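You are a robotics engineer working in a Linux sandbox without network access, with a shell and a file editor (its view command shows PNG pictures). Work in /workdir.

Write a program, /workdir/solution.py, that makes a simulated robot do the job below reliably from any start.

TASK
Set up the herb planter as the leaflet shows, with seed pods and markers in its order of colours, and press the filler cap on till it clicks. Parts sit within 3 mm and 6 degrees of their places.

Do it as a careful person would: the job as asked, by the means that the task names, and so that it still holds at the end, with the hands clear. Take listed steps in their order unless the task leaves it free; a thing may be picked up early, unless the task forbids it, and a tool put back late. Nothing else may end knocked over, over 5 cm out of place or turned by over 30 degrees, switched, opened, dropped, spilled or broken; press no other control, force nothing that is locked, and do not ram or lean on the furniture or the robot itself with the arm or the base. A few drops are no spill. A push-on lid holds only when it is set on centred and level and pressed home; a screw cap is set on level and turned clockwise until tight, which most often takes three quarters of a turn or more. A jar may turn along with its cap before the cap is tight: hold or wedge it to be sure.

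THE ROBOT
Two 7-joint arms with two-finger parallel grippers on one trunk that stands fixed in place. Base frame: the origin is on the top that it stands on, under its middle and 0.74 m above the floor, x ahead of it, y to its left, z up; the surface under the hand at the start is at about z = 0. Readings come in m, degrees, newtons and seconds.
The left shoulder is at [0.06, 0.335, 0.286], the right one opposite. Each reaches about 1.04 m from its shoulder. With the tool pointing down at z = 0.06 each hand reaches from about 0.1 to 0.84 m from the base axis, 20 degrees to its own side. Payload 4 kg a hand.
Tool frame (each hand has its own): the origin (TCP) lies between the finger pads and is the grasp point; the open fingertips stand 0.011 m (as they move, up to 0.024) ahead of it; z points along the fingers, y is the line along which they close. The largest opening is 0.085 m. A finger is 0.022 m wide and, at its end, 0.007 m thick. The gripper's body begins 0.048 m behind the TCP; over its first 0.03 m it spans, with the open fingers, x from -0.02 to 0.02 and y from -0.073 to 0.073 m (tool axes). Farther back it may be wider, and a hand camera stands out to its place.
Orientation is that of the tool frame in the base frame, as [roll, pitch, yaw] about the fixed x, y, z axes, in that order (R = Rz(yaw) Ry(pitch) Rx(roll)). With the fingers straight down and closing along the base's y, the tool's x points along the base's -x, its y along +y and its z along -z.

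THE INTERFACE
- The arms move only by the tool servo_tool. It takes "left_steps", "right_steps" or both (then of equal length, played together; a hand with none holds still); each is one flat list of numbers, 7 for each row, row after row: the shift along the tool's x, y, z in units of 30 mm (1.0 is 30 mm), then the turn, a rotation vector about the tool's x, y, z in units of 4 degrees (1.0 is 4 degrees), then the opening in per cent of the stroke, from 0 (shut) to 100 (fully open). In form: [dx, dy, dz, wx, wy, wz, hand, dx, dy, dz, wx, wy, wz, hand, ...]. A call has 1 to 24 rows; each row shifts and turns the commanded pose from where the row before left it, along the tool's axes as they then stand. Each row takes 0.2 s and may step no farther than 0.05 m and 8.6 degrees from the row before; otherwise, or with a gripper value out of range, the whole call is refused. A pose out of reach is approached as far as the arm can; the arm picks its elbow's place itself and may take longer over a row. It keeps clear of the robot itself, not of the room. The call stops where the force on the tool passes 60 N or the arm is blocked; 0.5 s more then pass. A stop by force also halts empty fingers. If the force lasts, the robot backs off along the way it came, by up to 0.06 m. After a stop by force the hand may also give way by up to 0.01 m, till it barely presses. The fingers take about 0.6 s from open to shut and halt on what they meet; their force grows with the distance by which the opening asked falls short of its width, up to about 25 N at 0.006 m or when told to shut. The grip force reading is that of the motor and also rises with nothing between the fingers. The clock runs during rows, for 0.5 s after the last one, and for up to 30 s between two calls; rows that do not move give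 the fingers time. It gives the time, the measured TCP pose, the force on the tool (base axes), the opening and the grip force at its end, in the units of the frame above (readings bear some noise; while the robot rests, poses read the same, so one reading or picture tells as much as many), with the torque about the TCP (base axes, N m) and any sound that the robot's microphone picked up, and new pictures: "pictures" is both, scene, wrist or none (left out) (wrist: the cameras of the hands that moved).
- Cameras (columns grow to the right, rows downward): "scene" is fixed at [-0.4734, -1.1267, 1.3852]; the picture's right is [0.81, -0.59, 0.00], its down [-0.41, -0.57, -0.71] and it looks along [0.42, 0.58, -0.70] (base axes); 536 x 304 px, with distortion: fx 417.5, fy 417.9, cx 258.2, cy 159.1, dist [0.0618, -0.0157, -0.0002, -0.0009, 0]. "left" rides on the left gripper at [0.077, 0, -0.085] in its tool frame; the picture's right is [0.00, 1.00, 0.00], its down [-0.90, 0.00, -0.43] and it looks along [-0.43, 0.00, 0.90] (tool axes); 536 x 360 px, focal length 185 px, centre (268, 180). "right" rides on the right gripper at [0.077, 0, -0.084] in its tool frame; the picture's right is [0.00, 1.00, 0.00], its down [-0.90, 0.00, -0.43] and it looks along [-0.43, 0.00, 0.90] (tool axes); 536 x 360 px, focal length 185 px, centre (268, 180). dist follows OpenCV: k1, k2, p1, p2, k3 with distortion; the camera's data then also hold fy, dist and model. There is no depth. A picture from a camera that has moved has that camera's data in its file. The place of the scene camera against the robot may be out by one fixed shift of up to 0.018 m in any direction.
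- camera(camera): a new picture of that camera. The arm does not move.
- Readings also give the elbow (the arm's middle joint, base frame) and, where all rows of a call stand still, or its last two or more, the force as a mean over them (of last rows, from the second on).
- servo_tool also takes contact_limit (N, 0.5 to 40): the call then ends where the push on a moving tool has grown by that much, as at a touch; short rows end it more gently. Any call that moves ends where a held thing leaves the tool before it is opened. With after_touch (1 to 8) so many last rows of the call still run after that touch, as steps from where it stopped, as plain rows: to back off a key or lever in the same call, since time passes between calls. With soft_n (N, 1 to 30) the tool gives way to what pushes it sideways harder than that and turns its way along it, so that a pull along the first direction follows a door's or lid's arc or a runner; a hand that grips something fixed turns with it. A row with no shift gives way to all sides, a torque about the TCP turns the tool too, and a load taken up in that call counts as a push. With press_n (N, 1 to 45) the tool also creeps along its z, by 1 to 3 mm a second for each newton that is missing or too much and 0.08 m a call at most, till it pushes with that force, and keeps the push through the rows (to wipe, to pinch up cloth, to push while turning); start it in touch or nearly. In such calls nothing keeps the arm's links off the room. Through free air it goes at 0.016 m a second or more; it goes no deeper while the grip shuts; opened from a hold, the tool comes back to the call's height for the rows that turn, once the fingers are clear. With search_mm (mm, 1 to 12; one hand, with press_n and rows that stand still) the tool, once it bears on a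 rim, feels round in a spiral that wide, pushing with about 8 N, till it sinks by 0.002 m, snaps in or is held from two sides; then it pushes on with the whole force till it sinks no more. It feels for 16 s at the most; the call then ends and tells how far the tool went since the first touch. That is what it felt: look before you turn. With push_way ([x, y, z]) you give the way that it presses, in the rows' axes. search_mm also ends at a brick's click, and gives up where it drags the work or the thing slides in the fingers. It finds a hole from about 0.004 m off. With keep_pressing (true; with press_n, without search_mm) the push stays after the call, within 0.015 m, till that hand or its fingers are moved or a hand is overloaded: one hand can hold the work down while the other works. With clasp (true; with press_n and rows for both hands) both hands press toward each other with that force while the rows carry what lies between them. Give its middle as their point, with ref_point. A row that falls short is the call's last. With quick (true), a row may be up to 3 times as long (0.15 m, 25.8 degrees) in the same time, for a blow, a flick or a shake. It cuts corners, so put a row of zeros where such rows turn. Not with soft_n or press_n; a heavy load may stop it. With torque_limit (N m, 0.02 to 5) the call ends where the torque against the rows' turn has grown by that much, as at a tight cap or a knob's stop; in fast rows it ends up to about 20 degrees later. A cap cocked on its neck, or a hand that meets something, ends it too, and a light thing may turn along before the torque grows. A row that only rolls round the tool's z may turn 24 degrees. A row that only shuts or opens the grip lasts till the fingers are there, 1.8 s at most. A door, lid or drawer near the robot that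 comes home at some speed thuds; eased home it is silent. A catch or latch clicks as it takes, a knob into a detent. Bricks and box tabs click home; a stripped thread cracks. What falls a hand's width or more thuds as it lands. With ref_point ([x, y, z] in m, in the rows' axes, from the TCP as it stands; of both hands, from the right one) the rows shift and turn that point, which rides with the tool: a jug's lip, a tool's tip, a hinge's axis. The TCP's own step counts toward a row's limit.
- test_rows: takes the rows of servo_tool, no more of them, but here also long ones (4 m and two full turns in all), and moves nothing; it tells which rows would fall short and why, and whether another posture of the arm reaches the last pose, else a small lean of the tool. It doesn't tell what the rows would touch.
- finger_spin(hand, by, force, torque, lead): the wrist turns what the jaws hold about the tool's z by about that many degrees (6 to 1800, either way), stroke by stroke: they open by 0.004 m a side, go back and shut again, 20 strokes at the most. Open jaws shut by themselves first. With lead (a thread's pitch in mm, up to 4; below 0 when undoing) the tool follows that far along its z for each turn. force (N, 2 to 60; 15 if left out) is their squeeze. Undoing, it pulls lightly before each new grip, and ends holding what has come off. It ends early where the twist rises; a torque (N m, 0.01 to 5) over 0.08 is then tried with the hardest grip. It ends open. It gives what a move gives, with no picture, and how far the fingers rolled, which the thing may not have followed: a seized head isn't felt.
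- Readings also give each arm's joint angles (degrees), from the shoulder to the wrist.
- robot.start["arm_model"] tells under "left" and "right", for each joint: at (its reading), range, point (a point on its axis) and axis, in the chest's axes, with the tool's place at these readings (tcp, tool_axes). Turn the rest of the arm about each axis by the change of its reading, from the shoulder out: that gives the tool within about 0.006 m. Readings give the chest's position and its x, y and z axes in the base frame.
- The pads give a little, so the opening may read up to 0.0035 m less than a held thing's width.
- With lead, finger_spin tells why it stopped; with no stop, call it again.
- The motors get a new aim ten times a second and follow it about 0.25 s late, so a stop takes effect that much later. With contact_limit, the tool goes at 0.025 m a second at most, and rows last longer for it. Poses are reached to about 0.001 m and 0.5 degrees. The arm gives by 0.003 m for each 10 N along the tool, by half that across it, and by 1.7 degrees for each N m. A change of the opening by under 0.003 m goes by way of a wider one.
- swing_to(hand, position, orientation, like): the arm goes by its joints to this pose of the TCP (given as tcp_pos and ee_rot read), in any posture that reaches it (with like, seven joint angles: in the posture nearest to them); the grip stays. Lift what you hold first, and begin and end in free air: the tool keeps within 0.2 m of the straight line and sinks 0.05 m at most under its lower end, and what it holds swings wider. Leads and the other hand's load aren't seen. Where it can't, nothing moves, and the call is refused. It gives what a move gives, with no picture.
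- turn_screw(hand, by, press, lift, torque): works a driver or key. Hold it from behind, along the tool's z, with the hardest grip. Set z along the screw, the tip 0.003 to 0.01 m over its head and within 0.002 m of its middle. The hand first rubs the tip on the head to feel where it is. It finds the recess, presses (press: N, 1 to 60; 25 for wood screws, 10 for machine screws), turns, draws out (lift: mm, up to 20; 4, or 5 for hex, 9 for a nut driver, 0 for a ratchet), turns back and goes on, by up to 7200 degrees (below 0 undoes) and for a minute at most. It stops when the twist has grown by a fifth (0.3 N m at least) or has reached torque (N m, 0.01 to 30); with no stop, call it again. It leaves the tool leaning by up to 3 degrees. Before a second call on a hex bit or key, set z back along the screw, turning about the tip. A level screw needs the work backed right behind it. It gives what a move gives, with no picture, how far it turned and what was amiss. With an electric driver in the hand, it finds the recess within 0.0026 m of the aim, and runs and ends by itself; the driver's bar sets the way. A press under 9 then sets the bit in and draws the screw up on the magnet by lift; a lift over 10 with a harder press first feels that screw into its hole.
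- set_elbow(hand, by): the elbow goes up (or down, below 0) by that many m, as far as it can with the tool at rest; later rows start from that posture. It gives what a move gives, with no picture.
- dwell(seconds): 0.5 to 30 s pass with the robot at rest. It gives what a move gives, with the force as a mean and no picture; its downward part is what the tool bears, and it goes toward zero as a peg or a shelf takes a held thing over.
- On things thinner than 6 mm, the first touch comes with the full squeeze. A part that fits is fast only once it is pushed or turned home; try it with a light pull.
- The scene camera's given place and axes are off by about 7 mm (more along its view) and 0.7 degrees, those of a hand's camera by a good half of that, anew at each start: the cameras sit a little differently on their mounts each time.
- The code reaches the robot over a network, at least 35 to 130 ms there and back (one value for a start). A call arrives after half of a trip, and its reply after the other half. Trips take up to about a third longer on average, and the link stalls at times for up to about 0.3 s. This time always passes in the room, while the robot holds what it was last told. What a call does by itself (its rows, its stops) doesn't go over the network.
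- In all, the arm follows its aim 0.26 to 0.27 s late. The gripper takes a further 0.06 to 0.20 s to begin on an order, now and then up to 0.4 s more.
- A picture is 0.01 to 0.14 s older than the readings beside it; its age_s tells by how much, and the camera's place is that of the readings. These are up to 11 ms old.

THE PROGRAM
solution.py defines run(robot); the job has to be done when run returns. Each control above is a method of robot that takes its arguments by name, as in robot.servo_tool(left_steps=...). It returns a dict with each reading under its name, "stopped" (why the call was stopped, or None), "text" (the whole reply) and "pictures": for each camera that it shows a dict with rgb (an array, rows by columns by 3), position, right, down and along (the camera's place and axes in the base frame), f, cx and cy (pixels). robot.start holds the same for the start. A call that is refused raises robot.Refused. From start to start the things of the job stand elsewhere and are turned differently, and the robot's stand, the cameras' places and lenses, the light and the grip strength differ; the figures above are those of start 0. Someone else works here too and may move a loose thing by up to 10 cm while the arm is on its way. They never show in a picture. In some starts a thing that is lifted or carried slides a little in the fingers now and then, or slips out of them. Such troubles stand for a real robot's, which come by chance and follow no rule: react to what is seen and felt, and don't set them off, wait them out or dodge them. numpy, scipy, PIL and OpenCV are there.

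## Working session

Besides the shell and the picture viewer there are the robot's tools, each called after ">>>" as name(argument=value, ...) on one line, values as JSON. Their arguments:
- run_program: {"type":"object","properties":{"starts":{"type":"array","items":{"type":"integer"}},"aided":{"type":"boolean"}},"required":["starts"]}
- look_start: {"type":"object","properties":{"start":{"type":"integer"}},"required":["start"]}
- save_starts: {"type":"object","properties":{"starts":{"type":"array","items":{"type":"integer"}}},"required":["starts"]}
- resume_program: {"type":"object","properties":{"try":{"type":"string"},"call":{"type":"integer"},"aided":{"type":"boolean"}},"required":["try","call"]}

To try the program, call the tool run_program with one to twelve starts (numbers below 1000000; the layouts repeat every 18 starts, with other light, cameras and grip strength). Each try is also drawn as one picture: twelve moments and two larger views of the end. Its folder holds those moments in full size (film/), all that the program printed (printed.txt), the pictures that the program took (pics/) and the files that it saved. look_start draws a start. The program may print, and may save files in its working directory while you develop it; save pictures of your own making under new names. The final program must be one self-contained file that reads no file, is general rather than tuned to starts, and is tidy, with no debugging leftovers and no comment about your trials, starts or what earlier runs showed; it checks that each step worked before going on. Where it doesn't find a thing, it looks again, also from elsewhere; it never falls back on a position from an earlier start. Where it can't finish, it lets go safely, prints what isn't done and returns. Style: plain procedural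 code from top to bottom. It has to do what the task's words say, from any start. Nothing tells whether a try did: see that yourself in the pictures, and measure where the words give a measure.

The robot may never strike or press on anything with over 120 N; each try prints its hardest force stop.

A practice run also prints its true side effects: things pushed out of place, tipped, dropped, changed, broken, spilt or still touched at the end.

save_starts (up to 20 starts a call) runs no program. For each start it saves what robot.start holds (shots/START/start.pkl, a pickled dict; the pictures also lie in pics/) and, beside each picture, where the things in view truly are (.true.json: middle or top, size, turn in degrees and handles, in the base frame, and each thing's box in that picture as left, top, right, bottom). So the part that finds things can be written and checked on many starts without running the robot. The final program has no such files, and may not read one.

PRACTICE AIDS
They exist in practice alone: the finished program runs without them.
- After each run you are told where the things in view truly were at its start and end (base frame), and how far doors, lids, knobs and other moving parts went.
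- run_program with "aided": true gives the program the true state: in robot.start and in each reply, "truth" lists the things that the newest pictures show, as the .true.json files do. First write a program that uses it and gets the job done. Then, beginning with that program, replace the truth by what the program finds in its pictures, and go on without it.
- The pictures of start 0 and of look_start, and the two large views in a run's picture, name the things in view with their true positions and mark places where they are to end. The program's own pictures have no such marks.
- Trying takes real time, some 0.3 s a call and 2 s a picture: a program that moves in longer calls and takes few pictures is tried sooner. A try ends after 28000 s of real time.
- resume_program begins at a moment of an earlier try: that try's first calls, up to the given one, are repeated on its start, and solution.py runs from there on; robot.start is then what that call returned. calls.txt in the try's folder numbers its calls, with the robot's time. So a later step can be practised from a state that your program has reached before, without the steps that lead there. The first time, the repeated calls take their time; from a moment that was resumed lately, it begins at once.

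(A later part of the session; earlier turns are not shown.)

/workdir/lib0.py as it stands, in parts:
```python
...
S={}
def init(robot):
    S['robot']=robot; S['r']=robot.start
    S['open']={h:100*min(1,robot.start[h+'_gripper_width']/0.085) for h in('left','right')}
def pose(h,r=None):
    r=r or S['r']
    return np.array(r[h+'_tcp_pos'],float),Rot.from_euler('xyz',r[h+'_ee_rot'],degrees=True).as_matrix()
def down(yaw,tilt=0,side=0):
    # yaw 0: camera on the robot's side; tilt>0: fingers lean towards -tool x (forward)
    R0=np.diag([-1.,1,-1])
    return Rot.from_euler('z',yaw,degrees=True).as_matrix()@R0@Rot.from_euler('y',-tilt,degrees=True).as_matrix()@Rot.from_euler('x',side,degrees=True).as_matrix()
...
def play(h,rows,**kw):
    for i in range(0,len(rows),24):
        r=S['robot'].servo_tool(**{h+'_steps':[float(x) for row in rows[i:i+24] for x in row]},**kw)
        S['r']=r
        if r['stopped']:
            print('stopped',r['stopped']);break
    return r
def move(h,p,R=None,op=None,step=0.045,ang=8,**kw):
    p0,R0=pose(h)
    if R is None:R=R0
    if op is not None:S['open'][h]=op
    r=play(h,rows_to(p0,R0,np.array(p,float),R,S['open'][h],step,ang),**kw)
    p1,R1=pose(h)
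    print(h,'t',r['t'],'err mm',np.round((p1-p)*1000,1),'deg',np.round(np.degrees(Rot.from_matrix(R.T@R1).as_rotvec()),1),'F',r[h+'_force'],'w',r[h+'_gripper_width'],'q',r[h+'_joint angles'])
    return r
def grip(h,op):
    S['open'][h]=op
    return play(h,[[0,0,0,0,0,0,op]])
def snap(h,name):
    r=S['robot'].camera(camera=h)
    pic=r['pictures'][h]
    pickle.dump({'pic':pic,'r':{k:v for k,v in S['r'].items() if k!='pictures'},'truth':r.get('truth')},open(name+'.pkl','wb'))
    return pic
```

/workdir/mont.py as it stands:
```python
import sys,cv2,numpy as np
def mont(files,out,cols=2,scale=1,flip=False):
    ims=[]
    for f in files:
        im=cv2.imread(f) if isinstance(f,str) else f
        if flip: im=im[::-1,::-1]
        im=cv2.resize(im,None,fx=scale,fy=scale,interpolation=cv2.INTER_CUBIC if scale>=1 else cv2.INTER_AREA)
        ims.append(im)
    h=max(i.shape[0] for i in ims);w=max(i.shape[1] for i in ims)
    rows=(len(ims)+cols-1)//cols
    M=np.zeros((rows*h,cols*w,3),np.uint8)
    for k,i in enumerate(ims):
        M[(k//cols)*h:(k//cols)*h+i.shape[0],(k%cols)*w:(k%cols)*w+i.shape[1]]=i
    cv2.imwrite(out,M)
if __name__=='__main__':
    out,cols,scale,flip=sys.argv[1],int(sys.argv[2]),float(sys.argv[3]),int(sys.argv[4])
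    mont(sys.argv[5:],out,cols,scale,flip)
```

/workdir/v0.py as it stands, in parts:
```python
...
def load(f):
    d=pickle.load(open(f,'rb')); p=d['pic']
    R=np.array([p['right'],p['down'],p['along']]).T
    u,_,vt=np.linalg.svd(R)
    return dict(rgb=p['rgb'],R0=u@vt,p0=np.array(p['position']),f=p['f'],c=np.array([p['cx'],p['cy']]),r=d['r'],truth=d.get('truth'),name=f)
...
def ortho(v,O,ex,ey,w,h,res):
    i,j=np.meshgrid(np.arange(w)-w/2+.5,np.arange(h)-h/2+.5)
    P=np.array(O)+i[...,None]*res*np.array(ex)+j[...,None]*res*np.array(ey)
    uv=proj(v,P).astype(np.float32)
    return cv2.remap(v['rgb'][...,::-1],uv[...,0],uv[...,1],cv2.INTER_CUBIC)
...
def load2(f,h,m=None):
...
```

>>> run_program(starts=[0], aided=true)

```text
start 0: the program ran to its end; ended at 86 s after 74 calls; force stops 0; side effects: none; picture: runs/005_start0/film.png
truly, at the start (base frame, m): planter deck middle [0.302, 0.226, 0.025], turned -1.0 degrees; pod cup middle [0.108, -0.499, 0.03], turned 29.0 degrees; basil seed pod middle [0.333, -0.338, 0.042], turned 68.0 degrees; sprouting dome middle [0.241, -0.445, 0.028], turned -80.0 degrees; basil marker middle [0.269, 0.323, 0.03], turned -91.0 degrees; pod cup middle [0.046, -0.214, 0.03], turned -127.0 degrees; chive seed pod middle [0.281, -0.21, 0.042], turned 79.0 degrees; sprouting dome middle [0.545, -0.317, 0.02], turned -100.0 degrees; chive marker middle [0.409, 0.32, 0.03], turned -91.0 degrees; pod cup middle [0.149, 0.023, 0.03], turned -122.0 degrees; dill seed pod middle [0.162, -0.141, 0.034], turned 136.0 degrees; sprouting dome middle [0.504, -0.511, 0.02], turned -29.0 degrees; dill marker middle [0.199, 0.324, 0.03], turned -91.0 degrees; pod cup middle [0.327, -0.27, 0.038], turned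 -96.0 degrees; thyme seed pod middle [0.432, -0.135, 0.034], turned -42.0 degrees; sprouting dome middle [0.405, -0.265, 0.028], turned -116.0 degrees
truly, at the end (base frame, m): planter deck middle [0.302, 0.226, 0.025], turned -1.0 degrees; pod cup middle [0.108, -0.499, 0.03], turned 29.0 degrees; basil seed pod middle [0.333, -0.338, 0.042], turned 68.0 degrees; sprouting dome middle [0.241, -0.445, 0.028], turned -80.0 degrees; pod cup middle [0.046, -0.214, 0.03], turned -127.0 degrees; chive seed pod middle [0.281, -0.21, 0.042], turned 79.0 degrees; sprouting dome middle [0.545, -0.317, 0.02], turned -100.0 degrees; chive marker middle [0.409, 0.32, 0.03], turned -91.0 degrees; pod cup middle [0.149, 0.023, 0.03], turned -122.0 degrees; dill seed pod middle [0.162, -0.141, 0.034], turned 136.0 degrees; sprouting dome middle [0.504, -0.511, 0.02], turned -29.0 degrees; pod cup middle [0.327, -0.27, 0.038], turned -96.0 degrees; thyme seed pod middle [0.432, -0.135, 0.034], turned -42.0 degrees; sprouting dome middle [0.405, -0.265, 0.028], turned -116.0 degrees; thyme marker middle [0.339, 0.321, 0.03], turned -91.0 degrees; float gauge middle [0.336, 0.494, 0.041], turned 91.0 degrees
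  1.5] deg [ 0.3  0.  -0. ] F [-0.1, -0.1, 0.4] w 0.0851 q [67.1, 19.9, 30.8, 132.3, 28.1, 12.5, 113.9]
right t 48.1 err mm [-1.2 -1.6 -1.3] deg [-0.1  0.   0.1] F [1.2, 0.4, 0.7] w 0.0851 q [65.8, 13.4, 27.9, 129.6, 27.1, 21.2, 116.4]
right t 51.9 err mm [0.7 3.3 3.1] deg [ 0.1 -0.  -0.2] F [-0.2, -1.0, 0.2] w 0.0851 q [-47.2, 41.6, -46.7, 85.3, 31.8, 66.8, 175.3]
right t 53.2 err mm [ 0.6  0.3 -1.2] deg [ 0.  -0.  -0.3] F [0.0, -0.5, -1.0] w 0.0851 q [-48.4, 51.9, -48.5, 91.3, 44.3, 57.6, 166.2]
right t 56.4 err mm [ 0.4 -0.6 -0.6] deg [0. 0. 0.] F [0.0, -0.5, 0.6] w 0.0851 q [-50.6, 44.9, -53.5, 85.1, 37.4, 69.1, 171.3]
right t 57.8 err mm [-0.5  0.9 -0.2] deg [ 0.1 -0.1 -0.3] F [-0.8, 0.4, 0.3] w 0.0851 q [-77.8, 37.8, -69.0, 117.3, 54.9, 32.2, 157.7]
right t 58.7 err mm [ 0.7  1.2 -1.4] deg [-0.2  0.2  0. ] F [0.1, -0.1, -0.3] w 0.0851 q [-65.9, 40.1, -49.8, 121.9, 71.5, 18.3, 142.7]
right t 60.8 err mm [-3.5  0.6  1.8] deg [0. 0. 0.] F [0.3, -1.3, 0.6] w 0.0851 q [-78.1, 37.4, -69.2, 117.2, 53.6, 32.6, 158.4]
right t 63.0 err mm [ 3.6 -0.7 -1.8] deg [-0.2  0.2  0. ] F [-0.2, -0.3, -0.6] w 0.0851 q [-45.8, 58.9, -49.7, 55.8, 28.7, 96.0, 141.4]
right t 64.2 err mm [-0.3 -0.5  0.8] deg [ 0.   0.  -0.1] F [-0.7, -0.2, -0.2] w 0.0851 q [-46.5, 65.2, -46.8, 63.3, 31.8, 83.7, 140.6]
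right t 67.2 err mm [ 2.5 -1.8  1.7] deg [0. 0. 0.] F [-0.3, 0.6, -0.1] w 0.0851 q [-46.0, 58.5, -50.0, 56.2, 29.0, 96.1, 141.4]
right t 71.8 err mm [ 3.   0.9 -2. ] deg [ 0.1 -0.1  0.1] F [0.1, 0.3, -0.9] w 0.0851 q [30.2, 36.7, -66.0, 108.6, 38.8, 61.0, 112.4]
right t 73.6 err mm [-3.1 -0.2  0.5] deg [ 0.1 -0.1  0.1] F [-0.1, -0.3, 0.1] w 0.0851 q [36.3, 42.3, -57.9, 114.4, 47.5, 50.9, 104.4]
right t 75.8 err mm [-2.3  0.8 -2. ] deg [-0.1  0.2 -0. ] F [-0.6, 0.5, 0.3] w 0.0851 q [31.1, 36.4, -66.0, 109.0, 38.3, 60.7, 111.6]
right t 77.3 err mm [ 2.9 -1.   0.8] deg [-0.1  0.1 -0.2] F [0.1, -0.6, 0.0] w 0.0851 q [17.3, 16.7, -72.1, 137.5, 63.6, 24.9, 108.7]
right t 78.9 err mm [-3.2 -0.7 -1.1] deg [-0.1  0.2 -0.1] F [-0.1, -0.6, 1.0] w 0.0851 q [37.8, 29.2, -56.0, 143.9, 104.3, 30.9, 65.9]
right t 81.7 err mm [1.  1.9 1.8] deg [ 0.1 -0.2  0. ] F [-0.1, 0.5, 0.5] w 0.0851 q [18.2, 17.2, -73.1, 137.3, 64.7, 26.3, 106.3]
right t 83.7 err mm [-0.1 -0.3 -0.5] deg [-0.2  0.4  0.1] F [0.2, 0.0, -0.1] w 0.0851 q [33.2, 51.2, -64.2, 87.7, 30.0, 82.6, 124.4]
right t 84.8 err mm [-1.   1.1 -0.4] deg [-0.  -0.2 -0. ] F [0.1, 0.0, 0.3] w 0.0851 q [35.1, 57.9, -59.2, 92.9, 36.1, 72.2, 122.2]
```

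```bash
cd /workdir
cat > crops.py <<'E'
from v0 import *
from mont import mont
T={'cap':[0.508,0.266,0.011],'gauge':[0.336,0.494,0.041],'mark':[0.409,0.32,0.03],'pod':[0.432,-0.135,0.034],'dome':[0.504,-0.511,0.02],'cup':[0.149,0.023,0.03],'tank':[0.365,0.11,0.06]}
def virt(v,T,size=0.11,n=440):
    a=np.array(T)-v['p'];d=np.linalg.norm(a);a/=d
    r=np.cross(a,[0,0,1]);r/=np.linalg.norm(r);dn=np.cross(a,r)
    w=dict(p=v['p'],R=np.array([r,dn,a]).T,f=n*d/size,c=np.array([n/2,n/2]))
    im=ortho(v,T,r,dn,n,n,size/n)
    return im,w
if __name__=='__main__':
    ims=[]
    for f in sorted(glob.glob('runs/005_start0/*.pkl')):
        n=f.split('/')[-1][:-4];v=load2(f,'left' if n[0]=='L' else 'right')
        im,w=virt(v,T[n[2:-1]]);cv2.putText(im,n+' el %.0f'%np.degrees(np.arcsin(-w['R'][2,2])),(5,15),0,0.5,(255,0,255));ims.append(im)
    mont(ims,'tmp/a.png',4,1)
E
python3 crops.py
```

```text
(no output)
```

View /workdir/tmp/a.png

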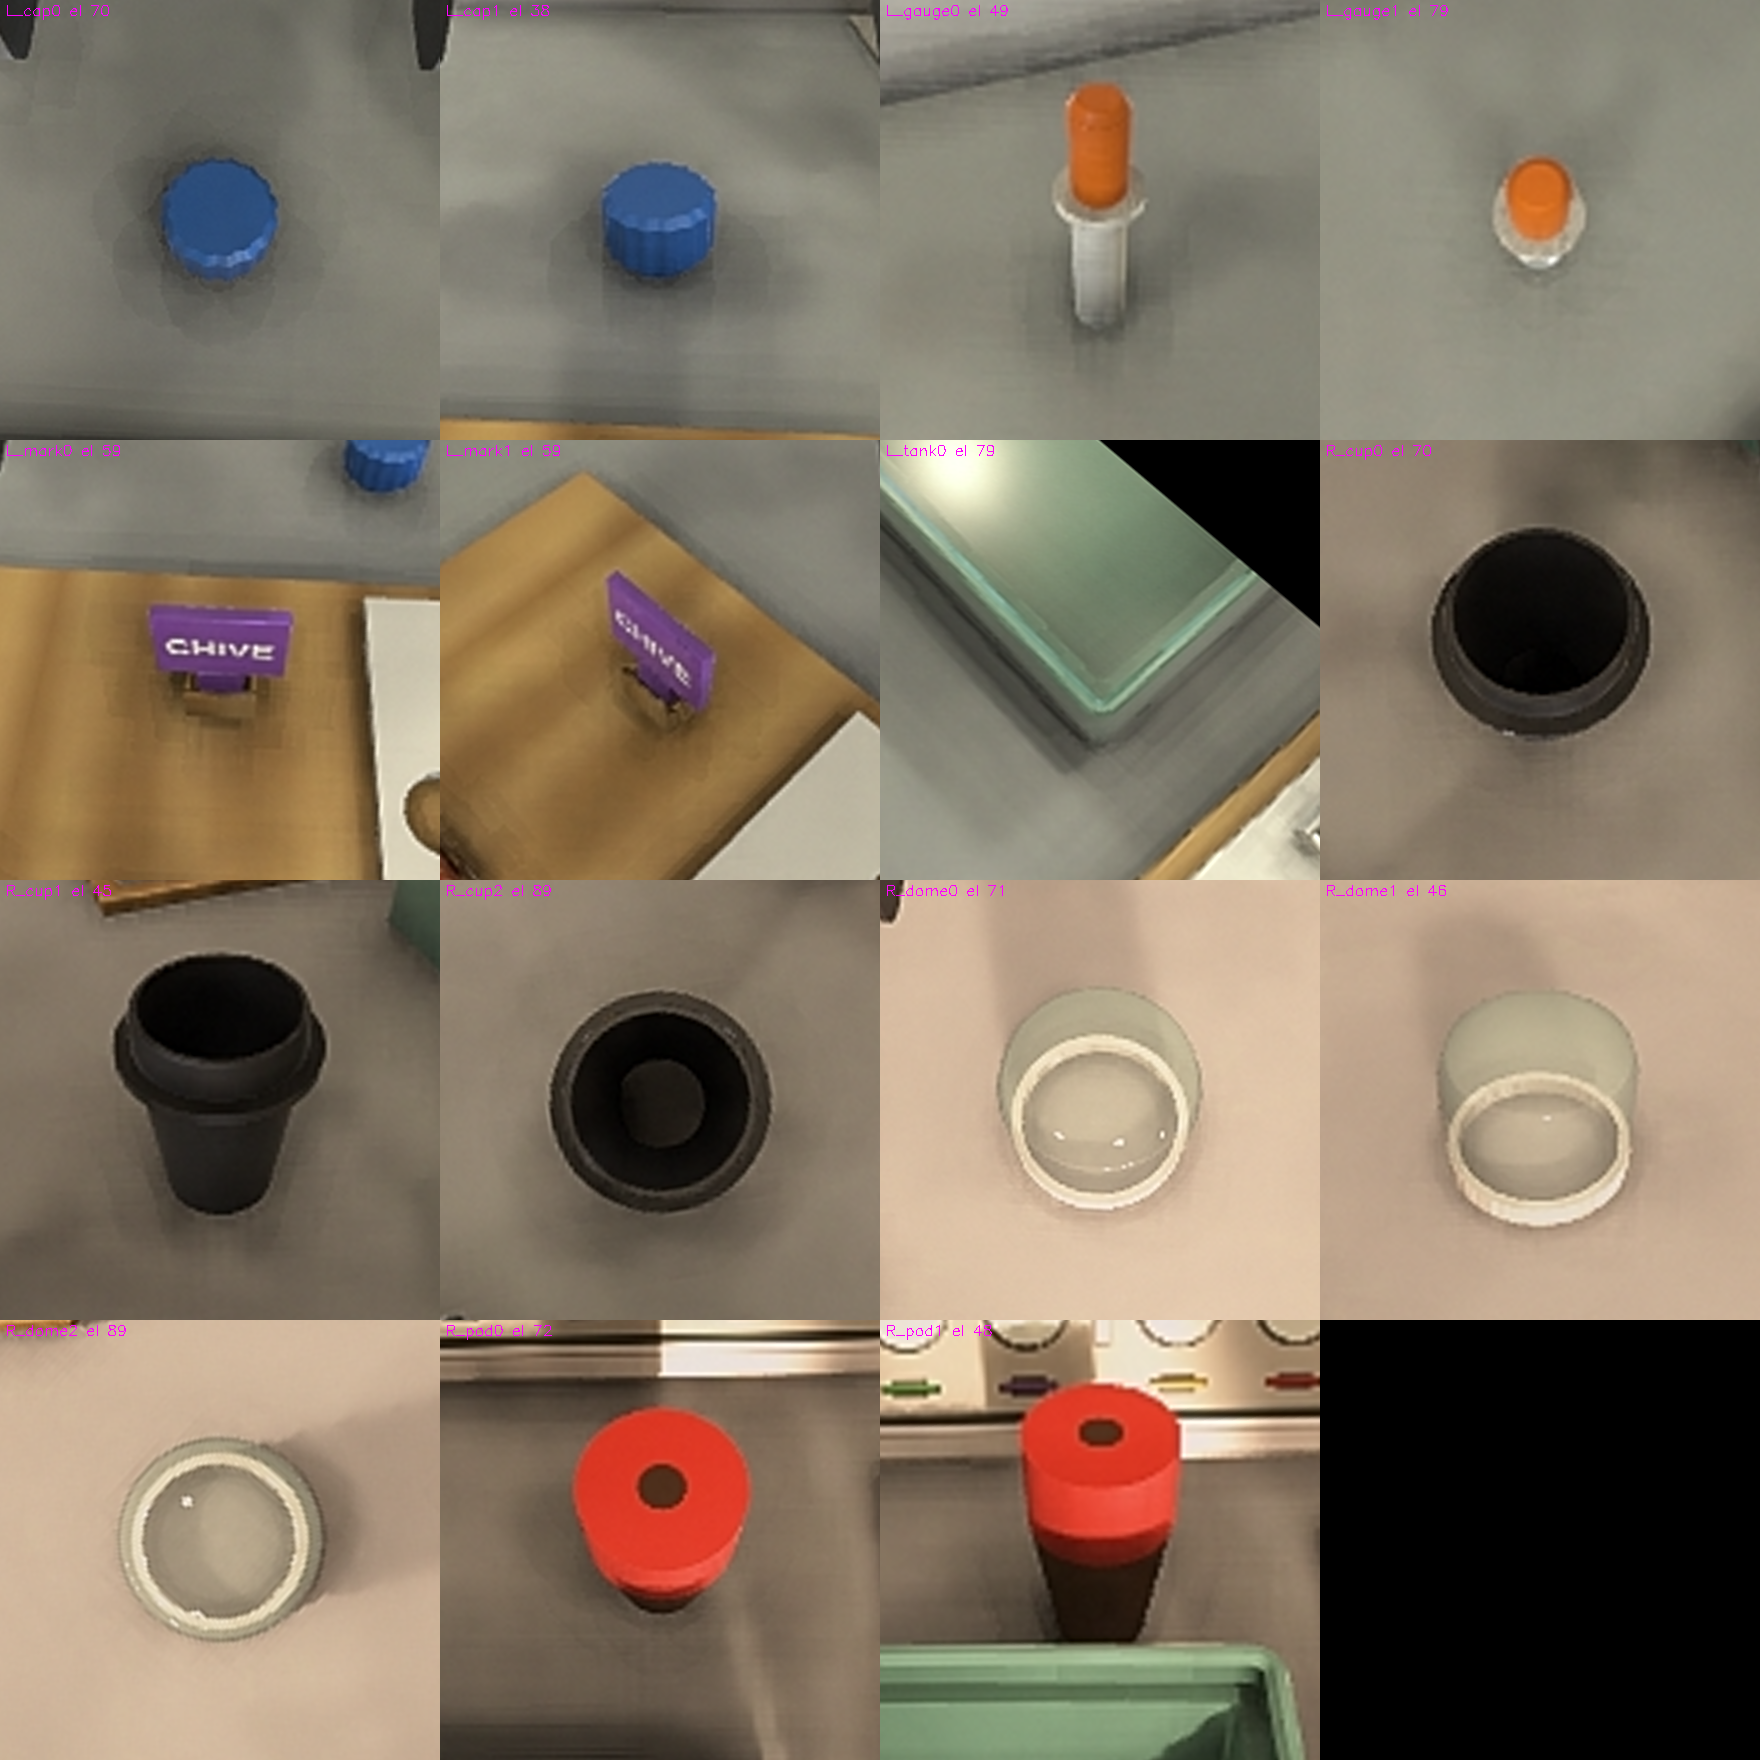

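```bash
cd /workdir; cat > lib1.py <<'E'
def tip(w): return 0.011+0.05715*(np.sqrt(1-((w/2-0.0057)/0.05715)**2)-np.cos(0.7))
def info(tag,h):
    r=S['r'];print('   ',tag,'p',r[h+'_tcp_pos'],r[h+'_ee_rot'],'F',r[h+'_force'],'T',r[h+'_wrist_torque'],'w',r[h+'_gripper_width'],r[h+'_grip_force'],'stop',r['stopped'],{k:v for k,v in r.items() if not k.startswith(('left','right','chest')) and k not in('text','t','stopped','pictures','truth')})
def fine(h,p,R):
    for k in range(4):
        p1,R1=pose(h)
        if np.linalg.norm(p1-p)<0.0005 and np.linalg.norm(Rot.from_matrix(R.T@R1).as_rotvec())<0.005:break
        move(h,p,R)
def still(h,n=2,**kw): return play(h,[[0,0,0,0,0,0,S['open'][h]]]*n,**kw)
def up(h,z): 
    p,R=pose(h);move(h,[p[0],p[1],z])
def pick(h,xy,ztip,w,yaw,op,tilt=0):
    R=down(yaw,tilt);p=np.array([xy[0],xy[1],ztip])-R[:,2]*tip(w)
    if pose(h)[0][2]<0.2: up(h,0.2)
    move(h,[p[0],p[1],0.2],R,op=op/0.85);move(h,p+[0,0,0.05],R);fine(h,p+[0,0,0.05],R);move(h,p,R,step=0.015);fine(h,p,R)
    grip(h,0);still(h,3);info('grip',h)
    move(h,p+[0,0,0.03],R,step=0.01);up(h,0.2);still(h,4);info('lifted',h)
def show(h,name,yaw):
    o='left' if h=='right' else 'right';s=1 if o=='left' else -1
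    move(h,[0.36,-0.07*s,0.26],down(yaw))
    move(o,[0.36,0.3*s,0.28],down(-90*s,50),op=100)
    move(o,[0.36,0.075*s,0.26],down(-90*s,50));still(o);snap(o,o[0].upper()+'_'+name)
    move(o,[0.36,0.35*s,0.28],down(-90*s,50))
def put(h,xy,ztip,w,yaw,op,lim=4,clear=0.03,name=None):
    R=down(yaw);p=np.array([xy[0],xy[1],ztip+tip(w)])
    move(h,[p[0],p[1],0.22],R);move(h,p+[0,0,clear],R);fine(h,p+[0,0,clear],R);still(h)
    if name: snap(h,h[0].upper()+'_over_'+name)
    move(h,p-[0,0,0.01],R,step=0.004,contact_limit=lim);info('touch dz=%.1f'%((pose(h)[0][2]-p[2])*1000),h)
    still(h,4);info('still',h)
def release(h,op):
    grip(h,op/0.85);still(h);info('open',h);p,R=pose(h);move(h,p+[0,0,0.04],step=0.01);up(h,0.2)
TC=np.array([0.3163,-0.023]);TY=np.radians(-89.86)
def D(x,y): return TC+np.array([[np.cos(TY),-np.sin(TY)],[np.sin(TY),np.cos(TY)]])@[x,y]
E
cat lib0.py lib1.py > solution.py; cat >> solution.py <<'E'
def run(robot):
    init(robot)
    move('right',[0.35,-0.3,0.3],down(0))
    h='left'
    pick(h,[0.3017,0.2261],0.016,0.008,88.93,35);snap(h,'L_hold_deck')
    show(h,'deck',90);move('right',[0.35,-0.3,0.3],down(0))
    put(h,TC,0.066,0.008,0.14,30,name='deck');release(h,30);snap(h,'L_done_deck')
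    pick(h,[0.508,0.266],0.010,0.028,0,50);snap(h,'L_hold_cap')
    show(h,'cap',-90);move('right',[0.35,-0.3,0.3],down(0))
    put(h,D(0.075,0.038),0.066+0.002,0.028,0.14,40,name='cap')
    for f in(10,20,30):
        r=still(h,8,press_n=f);info('press %d'%f,h);print(r['text'][-300:])
    release(h,40)
    pick(h,[0.336,0.494],0.062,0.014,0,40);snap(h,'L_hold_gauge')
    show(h,'gauge',-90);move('right',[0.35,-0.3,0.3],down(0))
    put(h,D(-0.075,0.040),0.066+0.010,0.014,0.14,30,clear=0.06,name='gauge');release(h,30);snap(h,'L_done_gauge')
    move(h,[0.35,0.35,0.28])
    h='right'
    pick(h,[0.149,0.023],0.049,0.042,45,70);snap(h,'R_hold_cup')
    show(h,'cup',90)
    put(h,D(-0.108,0.004),0.066+0.004,0.042,90,30,clear=0.06,name='cup');release(h,52);snap(h,'R_done_cup')
    pick(h,[0.333,-0.338],0.066,0.035,90,60);snap(h,'R_hold_pod')
    show(h,'pod',90)
    put(h,D(-0.108,0.004),0.066+0.015,0.035,90,30,clear=0.07,name='pod');release(h,45);snap(h,'R_done_pod')
    move('right',[0.35,-0.3,0.3],down(0))
    h='left'
    pick(h,[0.269,0.323],0.036,0.004,89,30);snap(h,'L_hold_marker')
    show(h,'marker',0);move('right',[0.35,-0.3,0.3],down(0))
    put(h,D(-0.108,-0.039),0.066+0.028,0.004,90.14,30,name='marker');release(h,14);snap(h,'L_done_marker')
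    move(h,[0.35,0.35,0.28])
    h='right'
    pick(h,[0.504,-0.511],0.022,0.048,0,75);snap(h,'R_hold_dome')
    show(h,'dome',90)
    put(h,D(-0.108,0.004),0.066+0.024,0.048,90,30,clear=0.04,name='dome');release(h,56);snap(h,'R_done_dome')
    for op in(100,70,30):
        grip(h,op);show(h,'g%d'%op,90)
    show(h,'gside',180-45)
    move('left',[0.36,0.3,0.28],down(0))
    move(h,[0.33,-0.02,0.2],down(0),op=100);still(h);snap(h,'R_end')
E
```

```text
(no output)
```

>>> run_program(starts=[0], aided=true)

```text
start 0: the program ran to its end; ended at 403 s after 295 calls; force stops 0; side effects: none; picture: runs/006_start0/film.png
truly, at the start (base frame, m): planter deck middle [0.302, 0.226, 0.025], turned -1.0 degrees; pod cup middle [0.108, -0.499, 0.03], turned 29.0 degrees; basil seed pod middle [0.333, -0.338, 0.042], turned 68.0 degrees; sprouting dome middle [0.241, -0.445, 0.028], turned -80.0 degrees; basil marker middle [0.269, 0.323, 0.03], turned -91.0 degrees; pod cup middle [0.046, -0.214, 0.03], turned -127.0 degrees; chive seed pod middle [0.281, -0.21, 0.042], turned 79.0 degrees; sprouting dome middle [0.545, -0.317, 0.02], turned -100.0 degrees; chive marker middle [0.409, 0.32, 0.03], turned -91.0 degrees; pod cup middle [0.149, 0.023, 0.03], turned -122.0 degrees; dill seed pod middle [0.162, -0.141, 0.034], turned 136.0 degrees; sprouting dome middle [0.504, -0.511, 0.02], turned -29.0 degrees; dill marker middle [0.199, 0.324, 0.03], turned -91.0 degrees; pod cup middle [0.327, -0.27, 0.038], turned -96.0 degrees; thyme seed pod middle [0.432, -0.135, 0.034], turned -42.0 degrees; sprouting dome middle [0.405, -0.265, 0.028], turned -116.0 degrees
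truly, at the end (base frame, m): planter deck middle [0.302, 0.226, 0.025], turned -1.0 degrees; pod cup middle [0.108, -0.499, 0.03], turned 29.0 degrees; basil seed pod middle [0.32, 0.085, 0.044], turned 68.0 degrees; sprouting dome middle [0.241, -0.445, 0.028], turned -80.0 degrees; basil marker middle [0.269, 0.323, 0.03], turned -91.0 degrees; pod cup middle [0.046, -0.214, 0.03], turned -127.0 degrees; chive seed pod middle [0.281, -0.21, 0.042], turned 79.0 degrees; sprouting dome middle [0.545, -0.317, 0.02], turned -100.0 degrees; chive marker middle [0.409, 0.32, 0.03], turned -91.0 degrees; pod cup middle [0.321, 0.086, 0.037], turned -74.0 degrees; dill seed pod middle [0.162, -0.141, 0.034], turned 136.0 degrees; sprouting dome middle [0.321, 0.087, 0.076], turned 60.0 degrees; pod cup middle [0.327, -0.27, 0.038], turned -96.0 degrees; thyme seed pod middle [0.432, -0.135, 0.034], turned -42.0 degrees; sprouting dome middle [0.405, -0.265, 0.028], turned -115.0 degrees; thyme marker middle [0.339, 0.321, 0.03], turned -91.0 degrees
ng outside); the commanded pose is now the measured one
left t 372.4 err mm [  2.  -70.5  -7.1] deg [0.  1.3 0.5] F [0.0, 0.3, 0.5] w 0.0849 q [97.2, -31.0, 111.1, 117.3, -20.1, 65.3, -65.1]
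right t 374.4 err mm [ 0.2  0.6 -0.8] deg [ 0.   0.2 -0.1] F [0.2, 0.1, 0.6] w 0.0592 q [-4.3, 59.5, -106.6, 96.5, 57.1, 101.0, 170.1]
left t 375.2 err mm [ 0.1 -1.   0.7] deg [-0.2 -0.   0. ] F [0.4, 0.3, -0.6] w 0.0849 q [94.6, -32.2, 111.3, 115.3, -19.2, 68.8, -64.6]
left t 376.8 err mm [-3.5  2.1 -1.3] deg [ 0.6  0.2 -0.1] F [0.8, 0.0, 0.1] w 0.0849 q [125.6, -28.3, 107.0, 127.8, -37.6, 36.6, -73.8]
stopped stopped in row 7 (left hand): the arm was blocked (upper arm on something outside); the commanded pose is now the measured one
left t 380.8 err mm [  2.2 -20.1   1.4] deg [0.2 1.8 0.9] F [-0.1, 0.7, 0.2] w 0.0849 q [95.2, -31.2, 115.7, 111.5, -17.5, 73.4, -61.6]
right t 382.8 err mm [-0.2  1.3  0.5] deg [ 0.   0.2 -0.1] F [-0.7, -0.5, -0.1] w 0.025 q [-4.2, 59.3, -106.7, 96.4, 57.0, 101.0, 170.1]
left t 383.5 err mm [-0.4  0.1 -0.6] deg [0.2 0.1 0.1] F [0.2, 0.9, 0.5] w 0.0849 q [96.2, -30.9, 114.3, 115.0, -20.3, 69.9, -62.4]
left t 385.3 err mm [ 1.6 -2.7 -0.5] deg [ 0.  -0.1 -0.1] F [-0.2, -0.3, 0.3] w 0.0849 q [127.6, -27.1, 109.5, 127.4, -40.6, 37.0, -71.2]
stopped stopped in row 7 (left hand): the arm was blocked (forearm on something outside); the commanded pose is now the measured one
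left t 388.6 err mm [ -6.5 -15.7  -0.6] deg [ 0.7 -0.   0.7] F [-0.1, -1.4, 0.3] w 0.0849 q [93.8, -33.1, 115.5, 112.0, -16.9, 74.1, -61.1]
right t 389.8 err mm [-2.1  0.1 -0.1] deg [ 0.2  0.1 28.8] F [-0.3, 0.0, 1.2] w 0.025 q [2.6, 72.2, -121.9, 97.3, 65.8, 117.4, 175.2]
left t 390.6 err mm [-0.2  1.5  2.1] deg [ 0.1 -0.   0. ] F [0.2, -0.6, -0.2] w 0.0849 q [95.6, -31.0, 113.6, 114.7, -20.2, 70.2, -63.0]
left t 392.5 err mm [ 2.1  0.6 -0.9] deg [-0.   0.1 -0.3] F [-0.2, 1.5, -0.5] w 0.0849 q [126.8, -27.3, 108.9, 127.5, -39.7, 37.0, -72.0]
stopped stopped in row 7 (left hand): the arm was blocked (upper arm on something outside); the commanded pose is now the measured one
left t 395.8 err mm [ -2.5 -15.3  -4.1] deg [-0.1  0.1  0.1] F [1.7, -0.4, -0.5] w 0.0849 q [94.0, -33.1, 115.9, 112.3, -17.2, 72.9, -61.1]
left t 398.9 err mm [-1.   0.1  0.8] deg [-0.1  0.  -0.4] F [-0.7, 0.2, -0.4] w 0.0849 q [75.3, 39.3, 114.9, 112.1, -35.0, 87.4, -133.0]
right t 402.3 err mm [0.8 0.1 0. ] deg [-0.2 -0.1  0.2] F [-1.1, -0.2, 0.6] w 0.085 q [2.6, 54.5, -90.7, 100.9, 55.0, 84.1, 77.9]
```

```bash
cd /workdir; grep -v "^left t\|^right t" runs/006_start0/printed.txt | grep -v "^right_\|^chest\|^left_" | sed "s/{.*}//" | cut -c1-230 | uniq | head -70; python3 - <<'E'
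import pickle,cv2
from mont import mont
L=lambda n:pickle.load(open(f'runs/006_start0/{n}.pkl','rb'))['pic']['rgb'][...,::-1]
mont([L(n) for n in ['L_hold_deck','L_over_deck','L_done_deck','L_hold_cap','L_over_cap','L_done_gauge','R_hold_cup','R_over_cup','R_done_cup','R_over_pod','R_done_pod','L_hold_marker','L_over_marker','L_done_marker','R_hold_dome','R_over_dome','R_done_dome','R_end']],'tmp/a.png',3,1,True)
E
```

```text
    grip p [0.3, 0.2511, 0.1285] [-179.0, -0.7, -96.8] F [0.1, -0.6, 0.0] T [-0.03, -0.02, -0.01] w 0.0 20.4 stop None 
    lifted p [0.2971, 0.2533, 0.1757] [-179.1, -1.1, -96.8] F [0.5, 0.3, 0.0] T [0.0, 0.01, 0.0] w 0.0 19.9 stop None 
    touch dz=-9.6 p [0.3164, -0.0216, 0.0808] [179.9, 0.2, 180.0] F [0.6, -0.2, -0.4] T [0.0, -0.01, -0.04] w 0.0 20.4 stop None 
    still p [0.3164, -0.0215, 0.0809] [179.9, 0.2, 180.0] F [0.1, -0.2, 0.7] T [-0.01, 0.0, -0.01] w 0.0 20.7 stop None 
    open p [0.3164, -0.0215, 0.0809] [179.9, 0.2, 180.0] F [0.9, 0.0, -0.8] T [-0.01, 0.01, 0.01] w 0.0301 0.0 stop None 
    grip p [0.5078, 0.2659, 0.0337] [-180.0, 0.0, -180.0] F [0.1, 0.3, -0.2] T [-0.04, 0.01, -0.03] w 0.0282 24.7 stop None 
    lifted p [0.5094, 0.2662, 0.1963] [-180.0, 0.0, -180.0] F [-0.2, 1.0, -0.2] T [0.0, -0.02, -0.02] w 0.0282 24.9 stop None 
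    touch dz=49.3 p [0.3538, -0.0861, 0.1411] [-179.3, 0.1, 176.6] F [0.3, -0.4, -0.8] T [-0.01, -0.02, -0.02] w 0.0282 24.8 stop None 
    still p [0.3537, -0.0861, 0.1412] [-179.3, 0.1, 176.6] F [0.1, 1.1, 1.3] T [0.03, -0.02, 0.01] w 0.0282 25.1 stop None 
    press 10 p [0.3536, -0.0862, 0.1072] [-179.3, 0.1, 176.6] F [-0.5, -0.2, 0.1] T [-0.02, 0.01, -0.01] w 0.0282 24.6 stop None 
 0.0851
left joints allow a turn about the tool's z of: [350.0, 0.0]
    press 20 p [0.3531, -0.087, 0.0591] [-179.3, 0.0, 176.6] F [0.0, 0.7, -1.0] T [-0.01, 0.03, 0.0] w 0.0282 24.4 stop None 
 0.0851
left joints allow a turn about the tool's z of: [350.0, 0.0]
    press 30 p [0.3542, -0.0876, 0.0383] [-179.3, 0.6, 177.0] F [-6.1, 5.7, 26.2] T [0.15, -0.18, 0.13] w 0.0282 24.4 stop None 
p_force: 0.0
left joints allow a turn about the tool's z of: [350.0, 0.0]
    open p [0.3542, -0.0877, 0.0383] [-179.3, 0.7, 177.0] F [0.1, 0.5, 0.3] T [0.0, 0.0, -0.01] w 0.0396 0.0 stop None 
    grip p [0.3368, 0.4941, 0.0871] [180.0, -0.3, 179.9] F [0.1, 0.7, 0.3] T [0.0, -0.03, 0.01] w 0.0139 24.7 stop None 
    lifted p [0.3356, 0.4927, 0.2015] [179.9, -0.2, -180.0] F [-0.4, 0.4, 0.1] T [0.02, 0.02, 0.0] w 0.0139 24.8 stop None 
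stopped stopped in row 18 (left hand): the force on the tool changed by as much as was asked; the commanded pose now lies on the row's line, as far along as the tool got
    touch dz=-6.4 p [0.3565, 0.0528, 0.094] [-179.9, 0.1, -179.9] F [1.3, 0.4, 1.1] T [0.03, -0.01, -0.01] w 0.0139 24.5 stop stopped in row 18 (left hand): the force on the tool changed by as much as was asked; the commanded pose
    still p [0.3564, 0.0528, 0.094] [-179.8, 0.1, -179.9] F [0.3, 0.1, 1.4] T [0.01, -0.03, -0.01] w 0.0139 25.2 stop None 
    open p [0.3564, 0.0528, 0.0939] [-179.8, 0.1, -179.9] F [-0.9, 0.5, 0.9] T [0.02, -0.01, 0.0] w 0.0297 0.0 stop None 
    grip p [0.1485, 0.0229, 0.0719] [-179.7, -0.4, -134.7] F [0.7, -1.0, 0.3] T [0.0, 0.02, -0.05] w 0.0399 24.8 stop None 
    lifted p [0.1488, 0.0246, 0.2002] [180.0, 0.2, -135.0] F [-0.3, -0.7, -0.1] T [0.04, -0.01, -0.03] w 0.0399 24.9 stop None 
stopped stopped in row 7 (left hand): the arm was blocked (upper arm on something outside); the commanded pose is now the measured one
    touch dz=-10.4 p [0.3229, 0.0854, 0.082] [180.0, 0.0, -90.0] F [0.6, 0.0, 0.3] T [0.0, -0.03, -0.04] w 0.0393 24.6 stop None 
    still p [0.3229, 0.0854, 0.0819] [180.0, 0.0, -90.0] F [0.5, 0.0, -0.6] T [-0.01, -0.02, 0.03] w 0.0393 24.8 stop None 
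    open p [0.3229, 0.0854, 0.0819] [180.0, 0.0, -90.0] F [0.5, 0.2, 1.1] T [-0.01, 0.0, 0.01] w 0.0518 0.1 stop None 
    grip p [0.333, -0.3384, 0.0897] [-179.6, -0.2, -89.9] F [0.3, -0.4, 0.4] T [-0.03, 0.0, -0.02] w 0.0348 24.2 stop None 
    lifted p [0.3339, -0.3369, 0.2008] [180.0, 0.0, -90.0] F [0.5, 0.1, -0.2] T [-0.04, 0.01, -0.03] w 0.0348 25.7 stop None 
stopped stopped in row 7 (left hand): the arm was blocked (forearm on something outside); the commanded pose is now the measured one
    touch dz=-9.7 p [0.32, 0.0841, 0.0945] [180.0, 0.0, -90.0] F [0.2, 0.9, 0.3] T [0.0, -0.02, -0.03] w 0.0348 24.7 stop None 
    still p [0.3202, 0.0841, 0.0948] [180.0, 0.0, -90.0] F [-0.3, 0.8, 0.2] T [0.02, -0.01, 0.02] w 0.0348 24.9 stop None 
    open p [0.3202, 0.0841, 0.0948] [180.0, 0.0, -89.9] F [0.6, 0.4, 0.1] T [0.03, -0.03, 0.0] w 0.0448 0.1 stop None 
    grip p [0.2692, 0.3234, 0.115] [179.8, -0.1, -91.1] F [-0.7, 0.1, 0.4] T [0.01, 0.01, 0.02] w 0.0002 20.9 stop None 
    lifted p [0.2671, 0.3227, 0.1996] [179.8, -0.1, -91.1] F [-0.6, 0.6, 0.7] T [0.02, 0.0, 0.0] w 0.0002 19.7 stop None 
    touch dz=54.6 p [0.306, 0.1334, 0.1729] [-176.0, -1.4, -131.1] F [0.1, 0.6, -0.1] T [0.02, 0.04, -0.02] w 0.0002 20.1 stop None 
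    still p [0.306, 0.1334, 0.1728] [-176.0, -1.4, -131.1] F [0.3, -0.1, 0.4] T [0.01, -0.01, 0.02] w 0.0002 20.3 stop None 
    open p [0.306, 0.1334, 0.1728] [-176.0, -1.4, -131.1] F [0.3, -0.4, 0.4] T [-0.01, -0.02, 0.0] w 0.014 0.2 stop None 
    grip p [0.5041, -0.5105, 0.0433] [-179.8, -0.3, -179.8] F [0.9, 0.4, -1.4] T [-0.01, 0.0, 0.0] w 0.0475 24.5 stop None 
    lifted p [0.5054, -0.5111, 0.1998] [179.9, 0.1, -179.7] F [0.8, -0.9, 0.2] T [-0.01, -0.01, 0.0] w 0.0475 25.1 stop None 
stopped stopped in row 18 (left hand): the arm was blocked (upper arm on something outside); the commanded pose is now the measured one
stopped stopped in row 6 (left hand): the arm was blocked; the commanded pose is now the measured one
stopped stopped in row 13 (right hand): the force on the tool changed by as much as was asked; the commanded pose now lies on the row's line, as far along as the tool got
    touch dz=-2.6 p [0.3204, 0.0836, 0.1088] [-179.8, 0.2, -89.9] F [0.3, -0.1, -0.1] T [0.0, 0.0, -0.03] w 0.0475 24.9 stop stopped in row 13 (right hand): the force on the tool changed by as much as was asked; the commanded pose
    still p [0.3204, 0.0838, 0.1089] [-179.8, 0.2, -89.9] F [-0.5, -0.1, -0.1] T [0.02, 0.02, -0.01] w 0.0475 24.4 stop None 
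    open p [0.3204, 0.0838, 0.1089] [-179.8, 0.2, -89.9] F [0.5, -0.2, 0.9] T [0.02, 0.02, -0.01] w 0.0568 0.0 stop None 
stopped stopped in row 2 (left hand): the arm was blocked (upper arm on something outside); the commanded pose is now the measured one
stopped stopped in row 7 (left hand): the arm was blocked (upper arm on something outside); the commanded pose is now the measured one
stopped stopped in row 7 (left hand): the arm was blocked (forearm on something outside); the commanded pose is now the measured one
stopped stopped in row 7 (left hand): the arm was blocked (upper arm on something outside); the commanded pose is now the measured one
```

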